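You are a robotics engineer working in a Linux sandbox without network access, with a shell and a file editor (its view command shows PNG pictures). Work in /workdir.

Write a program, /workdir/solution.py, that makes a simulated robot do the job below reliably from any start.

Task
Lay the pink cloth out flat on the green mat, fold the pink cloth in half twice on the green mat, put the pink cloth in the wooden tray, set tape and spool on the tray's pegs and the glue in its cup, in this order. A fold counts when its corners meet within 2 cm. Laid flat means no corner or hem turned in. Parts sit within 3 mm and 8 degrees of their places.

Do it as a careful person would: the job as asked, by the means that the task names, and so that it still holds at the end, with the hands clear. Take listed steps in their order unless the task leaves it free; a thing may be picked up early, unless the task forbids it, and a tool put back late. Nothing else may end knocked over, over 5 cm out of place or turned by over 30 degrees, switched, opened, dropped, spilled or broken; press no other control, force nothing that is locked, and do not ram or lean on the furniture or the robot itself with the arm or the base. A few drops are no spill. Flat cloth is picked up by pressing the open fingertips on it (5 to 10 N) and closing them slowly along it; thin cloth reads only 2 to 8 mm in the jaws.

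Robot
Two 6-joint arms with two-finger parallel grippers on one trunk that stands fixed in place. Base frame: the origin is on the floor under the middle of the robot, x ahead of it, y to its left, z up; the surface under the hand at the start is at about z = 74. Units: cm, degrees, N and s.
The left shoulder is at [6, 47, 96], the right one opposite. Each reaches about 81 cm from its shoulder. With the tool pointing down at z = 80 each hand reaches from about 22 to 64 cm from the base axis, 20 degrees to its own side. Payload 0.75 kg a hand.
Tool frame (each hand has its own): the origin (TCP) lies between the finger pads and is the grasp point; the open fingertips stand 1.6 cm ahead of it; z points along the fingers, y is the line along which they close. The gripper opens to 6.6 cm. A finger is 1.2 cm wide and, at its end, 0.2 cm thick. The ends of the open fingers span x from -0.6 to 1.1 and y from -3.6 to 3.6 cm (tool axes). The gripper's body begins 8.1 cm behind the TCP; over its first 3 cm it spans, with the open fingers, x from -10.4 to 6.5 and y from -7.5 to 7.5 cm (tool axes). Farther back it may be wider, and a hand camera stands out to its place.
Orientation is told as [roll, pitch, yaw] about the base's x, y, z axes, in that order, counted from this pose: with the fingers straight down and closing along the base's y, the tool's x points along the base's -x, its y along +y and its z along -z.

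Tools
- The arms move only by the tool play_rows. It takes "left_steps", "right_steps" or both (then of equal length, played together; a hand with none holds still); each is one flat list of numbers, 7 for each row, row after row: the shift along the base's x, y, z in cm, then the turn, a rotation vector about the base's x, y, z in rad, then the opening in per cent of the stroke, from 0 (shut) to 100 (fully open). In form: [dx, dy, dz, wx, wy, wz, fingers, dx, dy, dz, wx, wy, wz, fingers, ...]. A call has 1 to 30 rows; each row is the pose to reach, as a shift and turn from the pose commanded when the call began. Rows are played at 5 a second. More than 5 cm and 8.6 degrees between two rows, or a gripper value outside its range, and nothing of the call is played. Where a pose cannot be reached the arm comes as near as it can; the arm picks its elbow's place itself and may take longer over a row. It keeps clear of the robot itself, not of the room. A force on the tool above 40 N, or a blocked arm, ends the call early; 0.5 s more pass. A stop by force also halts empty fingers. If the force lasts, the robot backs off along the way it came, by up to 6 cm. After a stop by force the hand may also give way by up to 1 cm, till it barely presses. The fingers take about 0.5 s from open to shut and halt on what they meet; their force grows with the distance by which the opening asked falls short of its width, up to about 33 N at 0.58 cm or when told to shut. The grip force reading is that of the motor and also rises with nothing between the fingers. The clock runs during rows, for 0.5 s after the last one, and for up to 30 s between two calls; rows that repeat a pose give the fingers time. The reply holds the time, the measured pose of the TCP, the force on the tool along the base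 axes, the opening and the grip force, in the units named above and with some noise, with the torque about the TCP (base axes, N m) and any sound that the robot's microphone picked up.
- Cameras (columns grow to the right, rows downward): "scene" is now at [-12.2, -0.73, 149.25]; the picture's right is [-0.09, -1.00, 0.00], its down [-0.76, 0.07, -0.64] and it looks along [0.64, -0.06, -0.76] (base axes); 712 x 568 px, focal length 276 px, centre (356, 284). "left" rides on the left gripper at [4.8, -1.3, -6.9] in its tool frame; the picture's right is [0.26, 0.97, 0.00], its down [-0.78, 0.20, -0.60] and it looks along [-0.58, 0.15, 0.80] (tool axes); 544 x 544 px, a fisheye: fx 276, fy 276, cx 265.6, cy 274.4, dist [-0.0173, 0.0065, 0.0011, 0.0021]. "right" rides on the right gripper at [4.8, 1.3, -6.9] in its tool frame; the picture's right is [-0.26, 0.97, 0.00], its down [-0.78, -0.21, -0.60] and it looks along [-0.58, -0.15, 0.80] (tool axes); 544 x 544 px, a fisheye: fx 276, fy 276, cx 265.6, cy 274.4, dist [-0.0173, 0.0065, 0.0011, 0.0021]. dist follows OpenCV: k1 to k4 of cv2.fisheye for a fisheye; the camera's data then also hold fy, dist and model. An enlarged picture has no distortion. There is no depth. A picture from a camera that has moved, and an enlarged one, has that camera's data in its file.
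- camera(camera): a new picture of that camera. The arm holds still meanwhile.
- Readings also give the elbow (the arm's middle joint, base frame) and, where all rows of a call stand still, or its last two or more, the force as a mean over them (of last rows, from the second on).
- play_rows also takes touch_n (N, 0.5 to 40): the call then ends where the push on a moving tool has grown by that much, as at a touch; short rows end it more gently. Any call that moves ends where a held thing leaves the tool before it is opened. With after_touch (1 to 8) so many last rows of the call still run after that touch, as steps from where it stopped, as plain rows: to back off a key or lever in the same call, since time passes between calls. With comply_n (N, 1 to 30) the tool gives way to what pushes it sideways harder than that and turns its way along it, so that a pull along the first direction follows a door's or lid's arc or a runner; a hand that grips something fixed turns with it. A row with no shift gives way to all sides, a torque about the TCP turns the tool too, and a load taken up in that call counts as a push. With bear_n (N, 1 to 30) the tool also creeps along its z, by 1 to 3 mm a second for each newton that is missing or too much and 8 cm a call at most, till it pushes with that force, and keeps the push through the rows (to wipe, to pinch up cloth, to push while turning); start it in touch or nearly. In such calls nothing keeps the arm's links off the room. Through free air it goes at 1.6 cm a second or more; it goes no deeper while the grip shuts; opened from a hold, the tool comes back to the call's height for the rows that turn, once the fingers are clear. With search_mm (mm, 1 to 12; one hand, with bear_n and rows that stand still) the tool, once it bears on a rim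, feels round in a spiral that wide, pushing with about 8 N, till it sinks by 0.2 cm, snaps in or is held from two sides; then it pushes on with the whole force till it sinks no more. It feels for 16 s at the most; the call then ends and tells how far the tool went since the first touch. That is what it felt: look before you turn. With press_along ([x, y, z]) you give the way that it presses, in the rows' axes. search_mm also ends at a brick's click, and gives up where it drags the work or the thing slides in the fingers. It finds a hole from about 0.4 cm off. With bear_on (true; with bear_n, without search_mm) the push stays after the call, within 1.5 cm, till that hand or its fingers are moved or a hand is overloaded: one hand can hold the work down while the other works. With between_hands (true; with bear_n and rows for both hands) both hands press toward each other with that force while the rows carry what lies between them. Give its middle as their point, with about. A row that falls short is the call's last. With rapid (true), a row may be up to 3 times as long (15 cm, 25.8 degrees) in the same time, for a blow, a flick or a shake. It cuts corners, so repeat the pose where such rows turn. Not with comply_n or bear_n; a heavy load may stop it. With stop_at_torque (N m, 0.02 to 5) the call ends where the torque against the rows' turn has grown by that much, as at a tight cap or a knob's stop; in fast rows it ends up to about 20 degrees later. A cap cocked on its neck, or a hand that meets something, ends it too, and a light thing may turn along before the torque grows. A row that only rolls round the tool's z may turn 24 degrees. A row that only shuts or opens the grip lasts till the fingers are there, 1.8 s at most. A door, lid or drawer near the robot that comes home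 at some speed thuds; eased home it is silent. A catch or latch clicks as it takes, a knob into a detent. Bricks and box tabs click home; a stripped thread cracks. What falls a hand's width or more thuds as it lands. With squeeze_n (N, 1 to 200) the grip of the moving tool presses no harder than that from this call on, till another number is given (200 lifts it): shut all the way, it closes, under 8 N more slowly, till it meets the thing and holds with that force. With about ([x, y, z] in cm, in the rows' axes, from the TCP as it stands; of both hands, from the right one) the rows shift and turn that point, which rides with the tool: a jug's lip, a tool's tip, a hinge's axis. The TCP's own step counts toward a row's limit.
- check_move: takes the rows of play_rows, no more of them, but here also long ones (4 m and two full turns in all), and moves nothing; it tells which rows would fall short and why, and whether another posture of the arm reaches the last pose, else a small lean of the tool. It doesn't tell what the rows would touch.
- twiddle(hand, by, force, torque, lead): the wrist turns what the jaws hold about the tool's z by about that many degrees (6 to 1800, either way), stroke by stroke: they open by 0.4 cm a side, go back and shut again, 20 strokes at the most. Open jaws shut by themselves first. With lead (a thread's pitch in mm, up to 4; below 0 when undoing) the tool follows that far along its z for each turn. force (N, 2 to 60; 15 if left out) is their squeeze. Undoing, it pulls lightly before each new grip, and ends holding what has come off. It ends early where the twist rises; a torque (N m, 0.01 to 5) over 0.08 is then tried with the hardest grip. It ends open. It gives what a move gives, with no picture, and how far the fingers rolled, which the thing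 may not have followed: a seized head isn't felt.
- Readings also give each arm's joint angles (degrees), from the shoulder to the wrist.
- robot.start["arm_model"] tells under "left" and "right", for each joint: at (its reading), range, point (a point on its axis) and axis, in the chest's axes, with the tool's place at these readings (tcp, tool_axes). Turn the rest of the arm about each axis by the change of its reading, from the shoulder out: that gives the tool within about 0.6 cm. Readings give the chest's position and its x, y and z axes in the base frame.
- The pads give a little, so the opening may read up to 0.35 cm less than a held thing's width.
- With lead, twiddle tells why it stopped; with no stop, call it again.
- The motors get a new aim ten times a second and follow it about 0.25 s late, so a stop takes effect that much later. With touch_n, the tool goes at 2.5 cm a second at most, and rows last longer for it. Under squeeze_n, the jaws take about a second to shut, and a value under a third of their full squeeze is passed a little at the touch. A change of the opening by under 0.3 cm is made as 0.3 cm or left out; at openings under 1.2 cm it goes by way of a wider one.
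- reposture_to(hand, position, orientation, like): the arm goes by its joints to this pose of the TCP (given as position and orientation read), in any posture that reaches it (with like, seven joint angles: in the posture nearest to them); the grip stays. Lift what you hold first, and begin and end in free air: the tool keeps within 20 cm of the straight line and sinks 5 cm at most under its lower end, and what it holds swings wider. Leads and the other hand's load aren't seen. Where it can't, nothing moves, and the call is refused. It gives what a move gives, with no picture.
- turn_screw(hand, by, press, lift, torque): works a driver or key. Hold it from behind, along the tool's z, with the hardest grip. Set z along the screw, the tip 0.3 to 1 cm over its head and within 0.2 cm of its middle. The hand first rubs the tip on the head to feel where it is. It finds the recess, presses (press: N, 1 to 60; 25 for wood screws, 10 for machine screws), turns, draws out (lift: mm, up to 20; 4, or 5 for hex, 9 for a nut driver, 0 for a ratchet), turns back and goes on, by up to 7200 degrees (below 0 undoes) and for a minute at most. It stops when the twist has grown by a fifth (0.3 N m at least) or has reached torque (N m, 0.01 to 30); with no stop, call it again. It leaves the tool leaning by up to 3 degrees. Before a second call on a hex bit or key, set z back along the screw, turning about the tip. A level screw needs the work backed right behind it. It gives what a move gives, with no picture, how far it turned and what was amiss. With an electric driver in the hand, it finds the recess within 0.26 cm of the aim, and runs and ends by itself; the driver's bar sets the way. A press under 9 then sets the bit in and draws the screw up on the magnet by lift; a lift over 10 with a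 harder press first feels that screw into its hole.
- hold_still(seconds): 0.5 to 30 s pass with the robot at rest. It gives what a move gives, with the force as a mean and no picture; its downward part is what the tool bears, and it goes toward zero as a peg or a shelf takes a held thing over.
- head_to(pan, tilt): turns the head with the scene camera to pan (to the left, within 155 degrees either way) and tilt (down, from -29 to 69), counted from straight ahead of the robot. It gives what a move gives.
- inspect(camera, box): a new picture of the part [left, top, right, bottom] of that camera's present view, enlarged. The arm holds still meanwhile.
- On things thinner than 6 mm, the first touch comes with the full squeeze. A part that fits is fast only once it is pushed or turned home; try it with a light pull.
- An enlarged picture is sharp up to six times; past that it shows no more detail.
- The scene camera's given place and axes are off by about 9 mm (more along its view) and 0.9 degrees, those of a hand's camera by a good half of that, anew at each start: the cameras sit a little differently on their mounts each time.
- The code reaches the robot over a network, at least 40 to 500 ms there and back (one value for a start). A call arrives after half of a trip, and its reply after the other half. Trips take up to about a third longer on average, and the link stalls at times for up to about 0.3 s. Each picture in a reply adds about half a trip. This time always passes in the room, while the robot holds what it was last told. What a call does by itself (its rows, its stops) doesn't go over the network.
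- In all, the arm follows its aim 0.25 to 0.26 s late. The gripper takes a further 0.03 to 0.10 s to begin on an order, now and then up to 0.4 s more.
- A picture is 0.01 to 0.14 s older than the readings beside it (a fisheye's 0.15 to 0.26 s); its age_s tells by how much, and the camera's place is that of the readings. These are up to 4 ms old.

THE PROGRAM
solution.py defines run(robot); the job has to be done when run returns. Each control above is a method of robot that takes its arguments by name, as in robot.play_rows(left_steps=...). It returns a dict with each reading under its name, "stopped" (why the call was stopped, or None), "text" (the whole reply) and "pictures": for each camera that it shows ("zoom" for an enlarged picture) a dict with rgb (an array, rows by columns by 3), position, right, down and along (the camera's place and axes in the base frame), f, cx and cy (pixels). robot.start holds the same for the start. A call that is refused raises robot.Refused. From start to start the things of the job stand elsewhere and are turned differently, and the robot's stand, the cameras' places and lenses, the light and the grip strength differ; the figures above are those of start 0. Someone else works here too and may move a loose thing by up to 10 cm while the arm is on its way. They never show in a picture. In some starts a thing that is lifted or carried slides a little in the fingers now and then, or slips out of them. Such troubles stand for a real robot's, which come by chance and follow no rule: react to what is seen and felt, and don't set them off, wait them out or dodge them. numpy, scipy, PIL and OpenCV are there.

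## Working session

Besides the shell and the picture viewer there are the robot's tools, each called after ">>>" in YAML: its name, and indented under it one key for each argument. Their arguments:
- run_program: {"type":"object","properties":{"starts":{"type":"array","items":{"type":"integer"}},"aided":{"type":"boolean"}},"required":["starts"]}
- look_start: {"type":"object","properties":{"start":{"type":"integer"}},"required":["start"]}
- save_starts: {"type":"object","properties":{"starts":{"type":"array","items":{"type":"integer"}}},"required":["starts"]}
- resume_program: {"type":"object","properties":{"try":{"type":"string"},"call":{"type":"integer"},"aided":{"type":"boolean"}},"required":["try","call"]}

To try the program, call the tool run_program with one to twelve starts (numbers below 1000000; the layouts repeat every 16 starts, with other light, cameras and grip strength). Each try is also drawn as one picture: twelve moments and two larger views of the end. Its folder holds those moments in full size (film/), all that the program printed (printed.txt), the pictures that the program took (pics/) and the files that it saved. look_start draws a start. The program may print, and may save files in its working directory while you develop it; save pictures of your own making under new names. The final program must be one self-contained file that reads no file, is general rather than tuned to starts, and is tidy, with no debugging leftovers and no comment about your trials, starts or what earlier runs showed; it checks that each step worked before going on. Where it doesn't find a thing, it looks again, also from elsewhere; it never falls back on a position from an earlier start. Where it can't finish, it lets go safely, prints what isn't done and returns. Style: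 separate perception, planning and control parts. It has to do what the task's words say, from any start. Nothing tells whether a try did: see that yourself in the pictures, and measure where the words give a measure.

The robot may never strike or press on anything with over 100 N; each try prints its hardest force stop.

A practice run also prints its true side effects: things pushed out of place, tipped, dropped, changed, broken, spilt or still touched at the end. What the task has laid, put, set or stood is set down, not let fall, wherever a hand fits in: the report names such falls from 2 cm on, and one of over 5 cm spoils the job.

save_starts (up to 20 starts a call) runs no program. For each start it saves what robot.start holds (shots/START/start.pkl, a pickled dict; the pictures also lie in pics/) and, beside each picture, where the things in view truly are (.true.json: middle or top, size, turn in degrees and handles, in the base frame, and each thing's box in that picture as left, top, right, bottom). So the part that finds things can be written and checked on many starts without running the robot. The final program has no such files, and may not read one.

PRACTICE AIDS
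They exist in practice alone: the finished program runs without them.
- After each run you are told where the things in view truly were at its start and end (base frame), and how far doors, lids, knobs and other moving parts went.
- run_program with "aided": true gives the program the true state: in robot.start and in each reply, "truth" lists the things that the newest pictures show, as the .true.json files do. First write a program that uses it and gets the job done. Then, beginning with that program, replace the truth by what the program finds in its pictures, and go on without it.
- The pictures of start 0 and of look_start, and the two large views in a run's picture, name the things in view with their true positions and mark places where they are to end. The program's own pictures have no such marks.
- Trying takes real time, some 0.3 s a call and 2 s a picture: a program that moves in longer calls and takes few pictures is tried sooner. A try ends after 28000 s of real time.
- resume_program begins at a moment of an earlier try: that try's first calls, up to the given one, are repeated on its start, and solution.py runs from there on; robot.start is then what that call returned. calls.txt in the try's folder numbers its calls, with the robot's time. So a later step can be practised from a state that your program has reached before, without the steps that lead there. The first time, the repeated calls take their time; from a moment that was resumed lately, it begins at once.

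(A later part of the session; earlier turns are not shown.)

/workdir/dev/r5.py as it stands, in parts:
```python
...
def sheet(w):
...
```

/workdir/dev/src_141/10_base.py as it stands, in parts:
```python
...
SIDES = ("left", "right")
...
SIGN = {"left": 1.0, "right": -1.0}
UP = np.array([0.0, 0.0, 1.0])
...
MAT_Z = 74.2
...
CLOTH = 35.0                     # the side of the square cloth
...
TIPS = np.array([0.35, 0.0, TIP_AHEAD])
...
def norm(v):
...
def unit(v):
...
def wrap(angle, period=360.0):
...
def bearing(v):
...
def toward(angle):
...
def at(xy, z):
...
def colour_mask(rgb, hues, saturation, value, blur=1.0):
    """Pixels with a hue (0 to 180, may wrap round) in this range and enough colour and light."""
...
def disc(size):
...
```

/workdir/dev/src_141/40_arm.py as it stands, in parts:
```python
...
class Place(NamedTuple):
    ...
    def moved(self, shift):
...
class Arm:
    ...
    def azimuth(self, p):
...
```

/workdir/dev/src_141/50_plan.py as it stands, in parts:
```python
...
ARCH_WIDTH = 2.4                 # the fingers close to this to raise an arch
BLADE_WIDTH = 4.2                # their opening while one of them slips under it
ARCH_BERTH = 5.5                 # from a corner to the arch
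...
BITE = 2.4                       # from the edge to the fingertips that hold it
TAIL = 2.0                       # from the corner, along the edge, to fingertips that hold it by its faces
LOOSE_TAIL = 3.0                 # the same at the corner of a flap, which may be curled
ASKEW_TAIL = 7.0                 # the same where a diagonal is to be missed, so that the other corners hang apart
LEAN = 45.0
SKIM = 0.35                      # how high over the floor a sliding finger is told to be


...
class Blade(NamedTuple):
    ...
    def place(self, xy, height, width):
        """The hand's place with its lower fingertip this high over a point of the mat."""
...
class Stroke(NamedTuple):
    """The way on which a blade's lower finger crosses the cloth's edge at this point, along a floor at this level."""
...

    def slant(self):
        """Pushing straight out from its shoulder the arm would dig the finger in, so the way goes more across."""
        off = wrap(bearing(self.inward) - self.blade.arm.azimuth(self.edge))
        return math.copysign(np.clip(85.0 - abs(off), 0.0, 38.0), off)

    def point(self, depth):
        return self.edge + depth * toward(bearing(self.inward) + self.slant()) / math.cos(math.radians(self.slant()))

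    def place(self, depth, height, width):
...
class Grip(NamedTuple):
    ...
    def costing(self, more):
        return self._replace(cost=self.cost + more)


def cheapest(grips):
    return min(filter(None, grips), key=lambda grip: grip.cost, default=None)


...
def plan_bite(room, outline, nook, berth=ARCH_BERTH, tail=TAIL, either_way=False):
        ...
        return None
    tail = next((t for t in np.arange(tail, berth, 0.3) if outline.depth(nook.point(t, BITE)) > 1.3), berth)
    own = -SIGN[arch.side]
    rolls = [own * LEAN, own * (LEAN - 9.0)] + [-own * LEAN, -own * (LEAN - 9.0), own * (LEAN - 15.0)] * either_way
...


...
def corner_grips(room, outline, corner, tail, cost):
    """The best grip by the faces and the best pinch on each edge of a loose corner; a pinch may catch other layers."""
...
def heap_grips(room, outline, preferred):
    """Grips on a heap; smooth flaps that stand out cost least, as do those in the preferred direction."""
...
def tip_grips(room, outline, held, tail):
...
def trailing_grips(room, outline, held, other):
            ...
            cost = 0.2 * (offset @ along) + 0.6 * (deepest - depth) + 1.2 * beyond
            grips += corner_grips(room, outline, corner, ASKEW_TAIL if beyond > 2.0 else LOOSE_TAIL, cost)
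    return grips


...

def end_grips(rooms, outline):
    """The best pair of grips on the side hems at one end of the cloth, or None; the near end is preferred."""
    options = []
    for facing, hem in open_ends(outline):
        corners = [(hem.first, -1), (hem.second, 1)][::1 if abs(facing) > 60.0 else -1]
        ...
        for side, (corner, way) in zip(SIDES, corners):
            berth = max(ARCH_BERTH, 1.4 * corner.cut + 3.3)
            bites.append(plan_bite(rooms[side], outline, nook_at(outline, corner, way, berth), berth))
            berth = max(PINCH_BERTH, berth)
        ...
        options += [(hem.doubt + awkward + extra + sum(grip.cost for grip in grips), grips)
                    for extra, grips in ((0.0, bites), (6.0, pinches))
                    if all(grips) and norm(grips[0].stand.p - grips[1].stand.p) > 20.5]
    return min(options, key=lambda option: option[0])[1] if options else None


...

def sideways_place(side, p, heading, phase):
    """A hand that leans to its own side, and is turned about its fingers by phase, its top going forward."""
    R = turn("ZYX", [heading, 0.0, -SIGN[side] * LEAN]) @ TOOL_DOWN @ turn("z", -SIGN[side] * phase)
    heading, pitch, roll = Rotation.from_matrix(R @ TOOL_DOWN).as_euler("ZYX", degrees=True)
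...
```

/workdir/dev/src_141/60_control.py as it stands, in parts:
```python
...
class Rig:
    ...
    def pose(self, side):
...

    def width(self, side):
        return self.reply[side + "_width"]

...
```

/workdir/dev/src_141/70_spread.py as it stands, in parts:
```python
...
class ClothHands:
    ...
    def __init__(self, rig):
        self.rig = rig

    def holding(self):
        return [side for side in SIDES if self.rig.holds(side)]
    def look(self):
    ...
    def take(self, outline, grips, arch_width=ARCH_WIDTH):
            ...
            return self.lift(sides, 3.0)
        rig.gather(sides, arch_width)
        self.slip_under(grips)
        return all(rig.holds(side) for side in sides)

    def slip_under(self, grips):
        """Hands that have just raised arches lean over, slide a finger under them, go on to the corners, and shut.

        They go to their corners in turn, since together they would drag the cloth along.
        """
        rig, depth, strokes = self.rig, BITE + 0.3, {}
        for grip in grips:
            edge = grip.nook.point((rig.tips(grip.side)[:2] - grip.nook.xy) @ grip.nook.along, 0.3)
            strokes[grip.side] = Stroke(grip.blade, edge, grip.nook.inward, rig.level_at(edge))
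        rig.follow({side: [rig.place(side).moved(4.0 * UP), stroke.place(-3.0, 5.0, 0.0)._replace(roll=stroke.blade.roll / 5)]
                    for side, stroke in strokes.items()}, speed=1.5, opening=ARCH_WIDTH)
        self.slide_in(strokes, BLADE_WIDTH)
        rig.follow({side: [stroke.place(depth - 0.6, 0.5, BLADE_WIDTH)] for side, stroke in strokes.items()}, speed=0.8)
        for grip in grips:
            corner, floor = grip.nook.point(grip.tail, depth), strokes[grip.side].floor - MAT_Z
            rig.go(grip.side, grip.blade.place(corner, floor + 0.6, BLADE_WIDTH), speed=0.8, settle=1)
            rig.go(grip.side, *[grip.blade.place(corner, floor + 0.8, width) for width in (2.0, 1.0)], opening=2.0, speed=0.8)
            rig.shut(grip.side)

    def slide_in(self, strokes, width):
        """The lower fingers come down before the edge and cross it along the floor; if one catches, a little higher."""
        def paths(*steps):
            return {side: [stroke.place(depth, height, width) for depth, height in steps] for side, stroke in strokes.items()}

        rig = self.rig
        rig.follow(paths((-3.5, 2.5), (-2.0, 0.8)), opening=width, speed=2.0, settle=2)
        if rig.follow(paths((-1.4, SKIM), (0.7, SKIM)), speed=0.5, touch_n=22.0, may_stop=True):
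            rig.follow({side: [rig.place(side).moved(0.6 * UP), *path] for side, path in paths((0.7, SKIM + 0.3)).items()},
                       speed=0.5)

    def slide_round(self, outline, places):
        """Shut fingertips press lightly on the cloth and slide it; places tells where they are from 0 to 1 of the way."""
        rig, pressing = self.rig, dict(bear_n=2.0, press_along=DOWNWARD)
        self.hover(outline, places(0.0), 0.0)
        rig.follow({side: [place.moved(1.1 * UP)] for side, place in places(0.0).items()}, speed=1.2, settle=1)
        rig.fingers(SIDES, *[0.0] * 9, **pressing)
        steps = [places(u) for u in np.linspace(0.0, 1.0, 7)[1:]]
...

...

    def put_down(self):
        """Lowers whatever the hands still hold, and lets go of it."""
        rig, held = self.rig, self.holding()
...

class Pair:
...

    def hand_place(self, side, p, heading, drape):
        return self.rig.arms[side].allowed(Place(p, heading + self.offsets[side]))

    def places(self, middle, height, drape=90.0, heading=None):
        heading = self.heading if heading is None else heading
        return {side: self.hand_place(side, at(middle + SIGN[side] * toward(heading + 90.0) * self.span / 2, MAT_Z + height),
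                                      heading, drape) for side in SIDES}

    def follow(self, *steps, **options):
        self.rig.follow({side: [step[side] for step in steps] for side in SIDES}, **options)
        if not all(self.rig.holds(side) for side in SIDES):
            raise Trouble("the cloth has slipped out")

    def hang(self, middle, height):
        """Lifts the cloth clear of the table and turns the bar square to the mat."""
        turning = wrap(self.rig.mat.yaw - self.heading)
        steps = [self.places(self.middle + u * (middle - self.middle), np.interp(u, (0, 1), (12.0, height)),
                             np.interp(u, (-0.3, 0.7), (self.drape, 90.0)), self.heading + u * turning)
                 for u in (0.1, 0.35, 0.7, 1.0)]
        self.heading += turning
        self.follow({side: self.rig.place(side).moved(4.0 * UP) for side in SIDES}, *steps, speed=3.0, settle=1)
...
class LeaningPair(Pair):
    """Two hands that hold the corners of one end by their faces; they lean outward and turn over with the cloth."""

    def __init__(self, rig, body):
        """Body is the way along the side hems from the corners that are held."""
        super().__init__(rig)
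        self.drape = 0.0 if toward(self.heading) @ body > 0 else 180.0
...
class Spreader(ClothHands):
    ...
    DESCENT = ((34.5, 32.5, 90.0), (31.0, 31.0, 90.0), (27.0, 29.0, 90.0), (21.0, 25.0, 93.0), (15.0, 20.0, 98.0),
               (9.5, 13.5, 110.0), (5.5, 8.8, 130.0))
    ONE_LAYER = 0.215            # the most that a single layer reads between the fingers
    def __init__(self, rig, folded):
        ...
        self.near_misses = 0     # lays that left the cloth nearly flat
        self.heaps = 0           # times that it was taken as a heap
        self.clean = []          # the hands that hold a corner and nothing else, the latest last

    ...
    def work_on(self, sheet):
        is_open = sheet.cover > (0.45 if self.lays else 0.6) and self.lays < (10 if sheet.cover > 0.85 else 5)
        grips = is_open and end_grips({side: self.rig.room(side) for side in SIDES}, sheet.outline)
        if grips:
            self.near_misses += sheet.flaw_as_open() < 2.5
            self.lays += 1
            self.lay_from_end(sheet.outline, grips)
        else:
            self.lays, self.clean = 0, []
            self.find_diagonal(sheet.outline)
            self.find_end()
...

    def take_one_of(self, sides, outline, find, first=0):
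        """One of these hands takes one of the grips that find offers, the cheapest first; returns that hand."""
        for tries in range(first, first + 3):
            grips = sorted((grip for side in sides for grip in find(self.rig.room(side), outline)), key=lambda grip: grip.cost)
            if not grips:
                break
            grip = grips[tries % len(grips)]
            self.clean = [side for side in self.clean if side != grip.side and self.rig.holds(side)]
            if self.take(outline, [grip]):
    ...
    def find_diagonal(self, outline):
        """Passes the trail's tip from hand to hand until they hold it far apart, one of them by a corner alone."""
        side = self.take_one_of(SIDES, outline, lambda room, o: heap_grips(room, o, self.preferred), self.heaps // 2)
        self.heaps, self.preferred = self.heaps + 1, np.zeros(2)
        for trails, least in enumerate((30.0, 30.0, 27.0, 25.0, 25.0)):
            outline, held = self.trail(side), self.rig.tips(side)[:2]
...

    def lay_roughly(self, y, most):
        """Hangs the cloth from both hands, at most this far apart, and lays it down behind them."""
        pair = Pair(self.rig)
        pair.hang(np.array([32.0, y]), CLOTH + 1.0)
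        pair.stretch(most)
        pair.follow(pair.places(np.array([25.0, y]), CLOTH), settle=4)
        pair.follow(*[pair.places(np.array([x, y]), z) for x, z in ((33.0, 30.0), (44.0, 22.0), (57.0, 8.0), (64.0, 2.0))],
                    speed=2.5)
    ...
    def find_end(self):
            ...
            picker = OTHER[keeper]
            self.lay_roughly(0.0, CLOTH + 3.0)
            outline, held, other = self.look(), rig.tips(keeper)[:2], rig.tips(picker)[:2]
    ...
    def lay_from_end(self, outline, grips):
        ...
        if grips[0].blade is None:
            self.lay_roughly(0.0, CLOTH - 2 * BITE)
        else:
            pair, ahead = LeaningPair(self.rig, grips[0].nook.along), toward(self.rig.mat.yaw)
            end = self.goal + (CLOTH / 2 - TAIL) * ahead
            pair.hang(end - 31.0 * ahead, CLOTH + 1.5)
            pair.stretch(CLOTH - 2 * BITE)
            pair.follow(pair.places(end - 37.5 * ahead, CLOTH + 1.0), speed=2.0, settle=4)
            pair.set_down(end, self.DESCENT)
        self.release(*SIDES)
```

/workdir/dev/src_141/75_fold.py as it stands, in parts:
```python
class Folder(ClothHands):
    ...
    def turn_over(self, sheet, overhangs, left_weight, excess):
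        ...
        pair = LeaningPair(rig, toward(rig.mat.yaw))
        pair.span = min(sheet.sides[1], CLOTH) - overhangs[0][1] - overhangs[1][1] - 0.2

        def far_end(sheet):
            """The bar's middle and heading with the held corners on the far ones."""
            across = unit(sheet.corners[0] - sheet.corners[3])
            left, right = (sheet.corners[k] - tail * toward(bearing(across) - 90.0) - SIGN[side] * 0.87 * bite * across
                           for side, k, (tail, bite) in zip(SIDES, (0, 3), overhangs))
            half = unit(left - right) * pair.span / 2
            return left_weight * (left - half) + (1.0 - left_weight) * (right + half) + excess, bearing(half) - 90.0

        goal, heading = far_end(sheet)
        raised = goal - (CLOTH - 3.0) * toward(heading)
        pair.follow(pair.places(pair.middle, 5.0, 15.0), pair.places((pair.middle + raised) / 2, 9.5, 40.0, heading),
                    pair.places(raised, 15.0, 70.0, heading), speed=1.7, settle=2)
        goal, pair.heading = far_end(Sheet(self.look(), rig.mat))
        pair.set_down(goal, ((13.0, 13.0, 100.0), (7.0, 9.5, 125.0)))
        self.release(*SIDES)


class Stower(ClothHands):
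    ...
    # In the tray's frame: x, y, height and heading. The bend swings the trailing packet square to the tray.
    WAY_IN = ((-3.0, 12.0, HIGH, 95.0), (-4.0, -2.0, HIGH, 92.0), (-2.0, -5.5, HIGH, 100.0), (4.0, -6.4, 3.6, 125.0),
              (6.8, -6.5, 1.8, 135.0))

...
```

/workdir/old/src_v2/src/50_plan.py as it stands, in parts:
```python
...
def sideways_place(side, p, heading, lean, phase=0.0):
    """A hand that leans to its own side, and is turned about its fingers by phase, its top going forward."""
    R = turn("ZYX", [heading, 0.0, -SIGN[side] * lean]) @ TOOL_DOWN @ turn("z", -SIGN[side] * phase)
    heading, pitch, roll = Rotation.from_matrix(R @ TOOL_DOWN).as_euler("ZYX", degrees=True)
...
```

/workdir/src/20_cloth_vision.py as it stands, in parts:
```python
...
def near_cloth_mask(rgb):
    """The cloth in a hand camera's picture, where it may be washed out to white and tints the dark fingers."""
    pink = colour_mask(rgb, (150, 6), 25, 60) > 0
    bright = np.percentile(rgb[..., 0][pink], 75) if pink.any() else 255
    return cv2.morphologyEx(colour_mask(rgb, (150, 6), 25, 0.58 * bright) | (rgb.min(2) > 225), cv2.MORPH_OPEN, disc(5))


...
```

View /tmp/m.png

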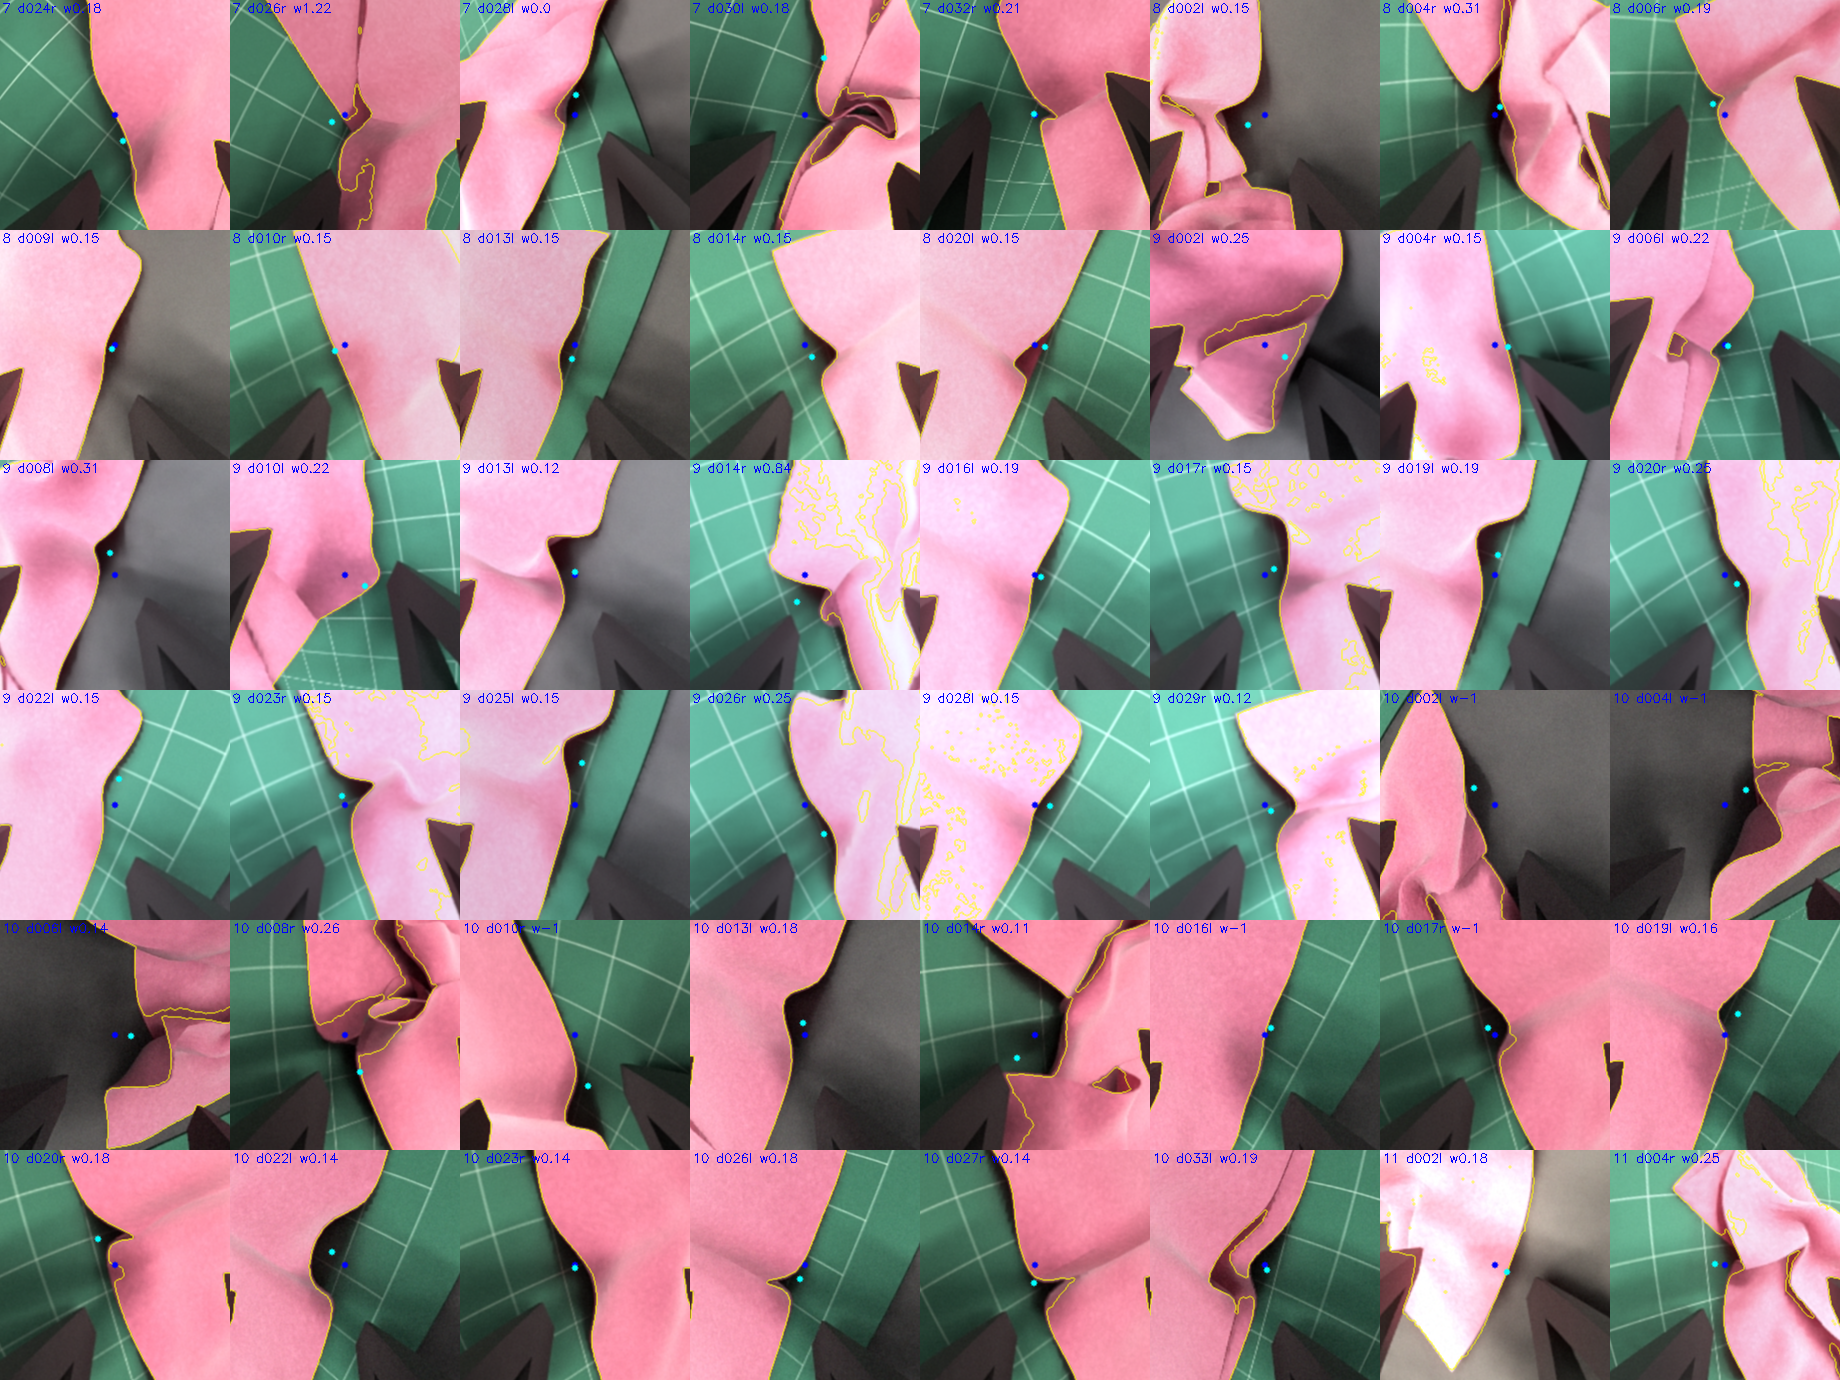

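```bash
cd /workdir; python3 - <<'EOF'
import re
def sub(path, old, new):
    s=open(path).read(); assert s.count(old)==1, (path, old, s.count(old)); open(path,'w').write(s.replace(old,new))
sub('src/20_cloth_vision.py','''    pink = colour_mask(rgb, (150, 6), 25, 60) > 0
    bright = np.percentile(rgb[..., 0][pink], 75) if pink.any() else 255
    return cv2.morphologyEx(colour_mask(rgb, (150, 6), 25, 0.58 * bright) | (rgb.min(2) > 225), cv2.MORPH_OPEN, disc(5))
''','''    red, green, blue = cv2.split(cv2.GaussianBlur(rgb.astype(np.float32), (0, 0), 1.0))
    pink = (red - green > 12.0) & (blue - green > -0.2 * (red - green)) & (red > 60.0)
    bright = np.percentile(red[pink], 75) if pink.any() else 255.0
    mask = (pink & (red > 0.58 * bright)) | ((red > 200.0) & (blue > 210.0) & (green < blue + 8.0))
    return cv2.morphologyEx(mask.astype(np.uint8), cv2.MORPH_OPEN, disc(5))
''')
P='src/50_plan.py'
sub(P,'''SKIM = 0.35                      # how high over the floor a sliding finger is told to be
''','')
sub(P,'''    def slant(self):
        """Pushing straight out from its shoulder the arm would dig the finger in, so the way goes more across."""
        off = wrap(bearing(self.inward) - self.blade.arm.azimuth(self.edge))
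        return math.copysign(np.clip(85.0 - abs(off), 0.0, 38.0), off)

    def point(self, depth):
        return self.edge + depth * toward(bearing(self.inward) + self.slant()) / math.cos(math.radians(self.slant()))
''','''    def crossing_angle(self):
        return wrap(bearing(self.inward) - self.blade.arm.azimuth(self.edge))

    def skim(self):
        """How high the finger is told to be. Pushing straight out from its shoulder, the arm would dig it in."""
        return np.interp(abs(self.crossing_angle()), (40.0, 52.0), (0.27, 0.14))

    def point(self, depth):
        """The way slants so as to run across the arm."""
        slant = math.copysign(np.clip(85.0 - abs(self.crossing_angle()), 0.0, 38.0), self.crossing_angle())
        return self.edge + depth * toward(bearing(self.inward) + slant) / math.cos(math.radians(slant))
''')
sub(P,'''    tail = next((t for t in np.arange(tail, berth, 0.3) if outline.depth(nook.point(t, BITE)) > 1.3), berth)
''','')
sub(P,'''def end_grips(rooms, outline):
    """The best pair of grips on the side hems at one end of the cloth, or None; the near end is preferred."""
    options = []
''','''def arms_clear(rooms, grips):
    """Whether each of two hands keeps clear of the other one and of its forearm."""
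    return all(norm((other.stand.p - u * own.stand.p - (1.0 - u) * rooms[own.side].arm.shoulder)[:2]) > 10.5 + 10.0 * u
               for own, other in (grips, grips[::-1]) for u in np.linspace(0.5, 1.0, 6))


def end_grips(rooms, outline, misses):
    """A pair of grips on the side hems at one end of the cloth, or None; best is the near end, taken by its faces.

    After a miss the spot changes, and after two the kind of grip or the end.
    """
    options = []
''')
sub(P,'''            berth = max(ARCH_BERTH, 1.4 * corner.cut + 3.3)
''','''            berth = max(ARCH_BERTH, 1.4 * corner.cut + 3.3) + 1.4 * (misses % 2)
''')
sub(P,'''                    for extra, grips in ((0.0, bites), (6.0, pinches))
                    if all(grips) and norm(grips[0].stand.p - grips[1].stand.p) > 20.5]
    return min(options, key=lambda option: option[0])[1] if options else None
''','''                    for extra, grips in ((0.0, bites), (6.0, pinches)) if all(grips) and arms_clear(rooms, grips)]
    options.sort(key=lambda option: option[0])
    return options[misses // 2][1] if misses // 2 < len(options) else None
''')
sub(P,'''def sideways_place(side, p, heading, phase):''','''def sideways_place(side, p, heading, lean, phase):''')
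sub(P,'''[heading, 0.0, -SIGN[side] * LEAN]''','''[heading, 0.0, -SIGN[side] * lean]''')
sub(P,'''        return self._replace(cost=self.cost + more)
''','''        return self._replace(cost=self.cost + more)

    def resembles(self, other):
        return (self.side == other.side and bool(self.blade) == bool(other.blade)
                and norm(self.stand.p - other.stand.p) < 3.5 and self.nook.inward @ other.nook.inward > 0.7)
''')
sub(P,'''            grips += corner_grips(room, outline, corner, ASKEW_TAIL if beyond > 2.0 else LOOSE_TAIL, cost)
    return grips
''','''            grips += corner_grips(room, outline, corner, ASKEW_TAIL if beyond > 2.0 else LOOSE_TAIL, cost)
    return grips or tip_grips(room, outline, held, LOOSE_TAIL)
''')
C='src/60_control.py'
sub(C,'''    def width(self, side):
''','''    def lower_tip(self, side):
        p, R = self.pose(side)
        return p + R @ TIPS - R[:, 1] * np.sign(R[2, 1]) * self.width(side) / 2

    def width(self, side):
''')
S='src/70_spread.py'
s=open(S).read()
a=s.index('        rig.gather(sides, arch_width)\n'); b=s.index('    def slide_round')
s=s[:a]+'''        rig.gather(sides, arch_width)
        strokes = self.slip_under(grips)
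        return bool(strokes) and all(self.shut_at_corner(grip, strokes[grip.side]) for grip in grips)

    def see_bite(self, grip):
        rig, side = self.rig, grip.side
        self.bites[side] = find_bite(rig.hand_view(side), rig.lower_tip(side), rig.pose(side)[1], grip.nook)
        return self.bites[side]

    def slip_under(self, grips):
        """Hands that have just raised arches lean over and slide a finger under them; returns the strokes that did it."""
        rig, strokes = self.rig, {}
        for grip in grips:
            edge = grip.nook.point((rig.tips(grip.side)[:2] - grip.nook.xy) @ grip.nook.along, 0.3)
            strokes[grip.side] = Stroke(grip.blade, edge, grip.nook.inward, rig.level_at(edge))
        rig.follow({side: [rig.place(side).moved(4.0 * UP), stroke.place(-3.0, 5.0, 0.0)._replace(roll=stroke.blade.roll / 5)]
                    for side, stroke in strokes.items()}, speed=1.5, opening=ARCH_WIDTH)
        for approach in (((-3.5, 2.5), (-2.0, 0.8)), ((-2.0, 0.9),), ((-2.0, 0.9),)):
            sides = [grip.side for grip in grips]
            self.glide({side: strokes[side] for side in sides}, approach, speed=2.0, settle=2)
            for side in sides:
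                stroke = strokes[side]
                strokes[side] = stroke._replace(edge=find_mouth(rig.hand_view(side), at(stroke.edge, stroke.floor), stroke.inward))
            self.slide_in({side: strokes[side] for side in sides})
            grips = [grip for grip in grips if self.see_bite(grip).cover < LEAST_COVER]
            if not grips:
                return strokes
        return None

    def glide(self, strokes, steps, **options):
        """Takes the lower fingers through steps of depth and height; the height is counted from that of skimming."""
        paths = {side: [stroke.place(depth, stroke.skim() + height, BLADE_WIDTH) for depth, height in steps]
                 for side, stroke in strokes.items()}
        return self.rig.follow(paths, opening=BLADE_WIDTH, **options)

    def slide_in(self, strokes):
        """The lower fingers cross the edge along the floor; one that catches goes on a little higher."""
        rig = self.rig
        stopped = self.glide(strokes, ((-1.8, 0.5), (-1.2, 0.0), (0.6, 0.0)), speed=0.5, touch_n=22.0, may_stop=True)
        if stopped:
            caught = [side for side in strokes if side in stopped] or list(strokes)
            rig.follow({side: [rig.place(side).moved(0.6 * UP)] for side in caught}, speed=0.5)
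            self.glide({side: stroke._replace(floor=stroke.floor + 0.3 * (side in caught)) for side, stroke in strokes.items()},
                       ((0.6, 0.0),), speed=0.5)
        self.glide(strokes, ((BITE - 0.3, 0.3),), speed=0.8, settle=1)

    def shut_at_corner(self, grip, stroke):
        """Slides a finger along under the edge till the tail is short enough, and shuts the hand there.

        That pushes the arch ahead of it, which may lengthen the tail; so a grip that has to be exact looks again.
        """
        rig, side, nook, floor = self.rig, grip.side, grip.nook, stroke.floor - MAT_Z
        xy = stroke.point(BITE - 0.3) + 0.3 * nook.inward
        xy = xy - (min(self.bites[side].tail, (xy - nook.xy) @ nook.along + 1.0) - grip.tail) * nook.along
        rig.go(side, grip.blade.place(xy, floor + 0.6, BLADE_WIDTH), speed=0.8, settle=1)
        if grip.tail == TAIL and self.see_bite(grip).tail > TAIL + 0.6:
            xy = xy - min(self.bites[side].tail - TAIL, 3.0) * nook.along
            rig.go(side, grip.blade.place(xy, floor + 0.6, BLADE_WIDTH), speed=0.8, settle=1)
        rig.go(side, *[grip.blade.place(xy, floor + 0.8, width) for width in (2.0, 1.0)], opening=2.0, speed=0.8)
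        rig.shut(side)
        return rig.holds(side)

'''+s[b:]
open(S,'w').write(s)
sub(S,'''        self.rig = rig

    def holding''','''        self.rig, self.bites = rig, {}

    def holding''')
sub(P,'''TAIL = 2.0  ''','''LEAST_COVER = 0.7                # a finger that is less covered has only pushed the edge along
TAIL = 2.0  ''')
sub(S,'''    def hand_place(self, side, p, heading, drape):
        return sideways_place(side, p, heading, max(drape - self.drape, -60.0))

    def set_down(self, goal, approach):
        """Lays the held end down going forward; the approach gives how far short of the goal it is, its height and drape."""
        steps = approach + ((2.5, 5.5, 148.0), (0.5, 3.0, 160.0))
        self.follow(*[self.places(goal - short * toward(self.heading), height, drape) for short, height, drape in steps],
                    speed=1.7, settle=1)
        self.follow(self.places(goal, 1.8, 160.0), speed=1.0, settle=1)
''','''    def hand_place(self, side, p, heading, drape):
        return sideways_place(side, p, heading, self.lean, max(drape - self.drape, -60.0))

    def advance(self, goal, *steps, **options):
        """Goes forward and down; each step tells how far short of the goal the held end is, its height and its drape."""
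        self.follow(*[self.places(goal - short * toward(self.heading), height, drape) for short, height, drape in steps],
                    settle=1, **options)

    def set_down(self, goal, *steps):
        self.advance(goal, *steps, (0.5, 3.0, 160.0), speed=1.7)
        self.advance(goal, (0.0, 1.8, 160.0), speed=1.0)

    def smooth(self, goal):
        """Strokes the corners that have been let go outward with shut fingers, so that they lie flat."""
        self.lean, span, steps = 30.0, self.span, []
        for ahead, outward, height in self.SMOOTHING:
            self.span = span + 2.0 * outward
            steps.append(self.places(goal + ahead * toward(self.heading), height, 180.0))
        self.rig.follow({side: [step[side] for step in steps] for side in SIDES}, opening=0.0, speed=1.2, may_stop=True)
''')
sub(S,'''they lean outward and turn over with the cloth."""

''','''they lean outward and turn over with the cloth."""
    SMOOTHING = ((-0.5, -0.3, 5.0), (-0.5, -0.5, 1.2), (1.0, 1.2, 0.7), (1.0, 1.2, 0.2), (1.0, 1.2, 4.0))
    lean = LEAN

''')
sub(S,'''(9.5, 13.5, 110.0), (5.5, 8.8, 130.0))''','''(9.5, 13.5, 110.0), (5.5, 8.8, 130.0), (2.5, 5.5, 148.0))''')
sub(S,'''        self.heaps = 0           # times that it was taken as a heap
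''','''        self.misses = 0          # failed tries in a row at taking an end
''')
sub(S,'''        grips = is_open and end_grips({side: self.rig.room(side) for side in SIDES}, sheet.outline)
        if grips:
            self.near_misses += sheet.flaw_as_open() < 2.5
            self.lays += 1
            self.lay_from_end(sheet.outline, grips)
        else:
            self.lays, self.clean = 0, []
''','''        grips = is_open and end_grips({side: self.rig.room(side) for side in SIDES}, sheet.outline, self.misses)
        if grips:
            self.lays, self.misses = self.lays + 1, self.misses + 1
            self.lay_from_end(sheet.outline, grips)
            self.near_misses, self.misses = self.near_misses + (sheet.flaw_as_open() < 2.5), 0
        else:
            self.lays, self.misses, self.clean = 0, 0, []
''')
sub(S,'''    def take_one_of(self, sides, outline, find, first=0):
        """One of these hands takes one of the grips that find offers, the cheapest first; returns that hand."""
        for tries in range(first, first + 3):
            grips = sorted((grip for side in sides for grip in find(self.rig.room(side), outline)), key=lambda grip: grip.cost)
            if not grips:
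                break
            grip = grips[tries % len(grips)]
''','''    def take_one_of(self, sides, outline, find):
        """One of these hands takes the cheapest grip that find offers and that is new; returns that hand."""
        tried = []
        for _ in range(4):
            grip = cheapest(grip.costing(12.0 * sum(map(grip.resembles, tried)))
                            for side in sides for grip in find(self.rig.room(side), outline))
            if grip is None:
                break
            tried.append(grip)
''')
sub(S,''' heap_grips(room, o, self.preferred), self.heaps // 2)
        self.heaps, self.preferred = self.heaps + 1, np.zeros(2)
''',''' heap_grips(room, o, self.preferred))
        self.preferred = np.zeros(2)
''')
sub(S,'''            self.lay_roughly(0.0, CLOTH - 2 * BITE)
        else:
            pair, ahead = LeaningPair(self.rig, grips[0].nook.along), toward(self.rig.mat.yaw)
            end = self.goal + (CLOTH / 2 - TAIL) * ahead
            pair.hang(end - 31.0 * ahead, CLOTH + 1.5)
            pair.stretch(CLOTH - 2 * BITE)
            pair.follow(pair.places(end - 37.5 * ahead, CLOTH + 1.0), speed=2.0, settle=4)
            pair.set_down(end, self.DESCENT)
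        self.release(*SIDES)
''','''            self.lay_roughly(CLOTH - 2 * BITE)
            self.release(*SIDES)
            return
        pair, ahead = LeaningPair(self.rig, grips[0].nook.along), toward(self.rig.mat.yaw)
        end = self.goal + (CLOTH / 2 - TAIL) * ahead
        pair.hang(end - 31.0 * ahead, CLOTH + 1.5)
        pair.stretch(CLOTH - sum(np.clip(bite.cover, 1.0, 2.8) for bite in self.bites.values()))
        pair.follow(pair.places(end - 37.5 * ahead, CLOTH + 1.0), speed=2.0, settle=4)
        pair.set_down(end, *self.DESCENT)
        self.leave(pair, end)
''')
sub(S,'''    def lay_roughly(self, y, most):''','''    def lay_roughly(self, most):''')
sub(S,'''        pair.hang(np.array([32.0, y]), CLOTH + 1.0)''','''        pair.hang(np.array([32.0, 0.0]), CLOTH + 1.0)''')
sub(S,'''np.array([25.0, y])''','''np.array([25.0, 0.0])''')
sub(S,'''np.array([x, y]), z)''','''np.array([x, 0.0]), z)''')
sub(S,'''self.lay_roughly(0.0, CLOTH + 3.0)''','''self.lay_roughly(CLOTH + 3.0)''')
sub(S,'''    def put_down(self):
''','''    def leave(self, pair, goal):
        """Lets go of an end that has been set down, and smooths its corners."""
        self.release(*SIDES, park=False)
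        pair.smooth(goal)
        self.rig.park(*SIDES)

    def put_down(self):
''')
F='src/75_fold.py'
sub(F,'''        pair.span = min(sheet.sides[1], CLOTH) - overhangs[0][1] - overhangs[1][1] - 0.2

        def far_end(sheet):
            """The bar's middle and heading with the held corners on the far ones."""
            across = unit(sheet.corners[0] - sheet.corners[3])
            left, right = (sheet.corners[k] - tail * toward(bearing(across) - 90.0) - SIGN[side] * 0.87 * bite * across
                           for side, k, (tail, bite) in zip(SIDES, (0, 3), overhangs))
''','''        pair.span = min(sheet.sides[1], CLOTH) - 1.22 * (overhangs[0][1] + overhangs[1][1]) - 0.1

        def far_end(corners):
            """The bar's middle and heading with the held corners on these far ones."""
            across = unit(corners[0] - corners[1])
            left, right = (corner - tail * toward(bearing(across) - 90.0) - SIGN[side] * 1.15 * bite * across
                           for side, corner, (tail, bite) in zip(SIDES, corners, overhangs))
''')
sub(F,'''        goal, heading = far_end(sheet)
''','''        goal, heading = far_end(sheet.corners[[0, 3]])
''')
sub(F,'''        goal, pair.heading = far_end(Sheet(self.look(), rig.mat))
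        pair.set_down(goal, ((13.0, 13.0, 100.0), (7.0, 9.5, 125.0)))
        self.release(*SIDES)
''','''        corners = Sheet(self.look(), rig.mat).corners[[0, 3]]
        goal, pair.heading = far_end(corners)
        pair.advance(goal, (13.0, 13.0, 100.0), (7.0, 9.5, 125.0), (2.5, 5.5, 148.0), speed=1.7)
        corners = [find_corner(rig.hand_view(side), corner, toward(pair.heading), toward(pair.heading + SIGN[side] * 90.0))
                   for side, corner in zip(SIDES, corners)]
        goal, pair.heading = far_end(corners)
        pair.set_down(goal)
        self.leave(pair, goal)
''')
sub(F,'''(-2.0, -5.5, HIGH, 100.0), (4.0, -6.4, 3.6, 125.0),
              (6.8, -6.5, 1.8, 135.0))''','''(-2.5, -5.5, HIGH, 100.0), (3.2, -6.4, 3.6, 125.0),
              (5.9, -6.5, 1.8, 135.0))''')
EOF
python3 dev/m7.py 119 "True" 72 96; cat dev/t7.py | head -60
```

```text
186 dict_keys(['d', 'side', 'inward', 'name', 'file', 'stage', 'slant', 'dev', 'stop', 'ARCH_BERTH', 'ARCH_INSET', 'ARCH_WIDTH', 'SKIM', 'w', 'edge', 'view', 'low'])
exec(open('/workdir/dev/mock.py').read())
import traceback,time
def G(g): return g and (g.side, "B%+d/%d" % (g.blade.roll, g.blade.heading) if g.blade else "P", g.stand.p[:2], round(g.stand.heading), round(g.stand.tilt), round(float(g.cost), 1))
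for n in (0,3):
    m,rig=mock_rig(n); rig.scene=View(m.start['pictures']['scene'])
    print(rig.mat)
    sp=Spreader(rig,False); m.poly=square(sp.goal); sp.run(); sheet=Sheet(sp.look(),rig.mat); print(sheet.sides, sheet.flaw_as_open())
    def attempt(f,*a):
        t=time.time(); m.t=0
        try: r=f(*a); print(f.__name__,'ok',round(m.t), '%.1fs'%(time.time()-t), m.worst); m.worst={}; return r
        except (Trouble,Spoilt) as t: print(f.__name__,'TROUBLE',t)
        except Exception: traceback.print_exc()
    rooms=lambda: {s:rig.room(s) for s in SIDES}
    for c in ((47,-2),(45,-10),(42,5),(50,8)):
      for ang in (0,20,40,-20,-40):
        m.poly=(np.array(square((0,0)))@turn('z',ang)[:2,:2].T+c).tolist(); o=sp.look(); g=end_grips(rooms(),o); print(c,ang,g and [G(x) for x in g])
    m.poly=square(sp.goal); o=sp.look()
    attempt(sp.lay_from_end,o,end_grips(rooms(),o))
    far=[plan_bite(rig.room(s),o,Nook(sheet.corners[k],np.array([-1.,0]),sheet.inwards[j])) for s,k,j in (('left',0,0),('right',3,2))]; print([G(x) for x in far])
    if all(far): attempt(sp.lay_from_end,o,far)
    m.poly=[[66,13],[47,12],[30,-11],[52,-8]]
    attempt(sp.find_diagonal,sp.look()); sp.clean=sp.clean or ["left"]; attempt(sp.find_end); sp.put_down()
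    m.poly=square(sp.goal)
    f=Folder(rig,1.0)
    attempt(f.fold_once,sheet,0)
    m.poly=square((45.5,-5.5),8.75,17.5); strip=Sheet(f.look(),rig.mat); print(strip.flaw_as_folded(1))
    attempt(f.turn_strip,strip,np.array([46.5,-3]))
    m.poly=square((46.5,-3),17.5,8.75); strip=Sheet(f.look(),rig.mat); print(strip.flaw_as_folded(1))
    attempt(f.fold_again,strip,0); f.check_layers=lambda *a: None; attempt(f.fold_again,strip,2)
    m.poly=square((45,-3),8.75); p=Sheet(f.look(),rig.mat); print(p.flaw_as_folded(2))
    s=Stower(rig); attempt(s.take_packet,p); attempt(s.draw_in); attempt(s.fetch,p.outline); attempt(s.is_stowed)
```

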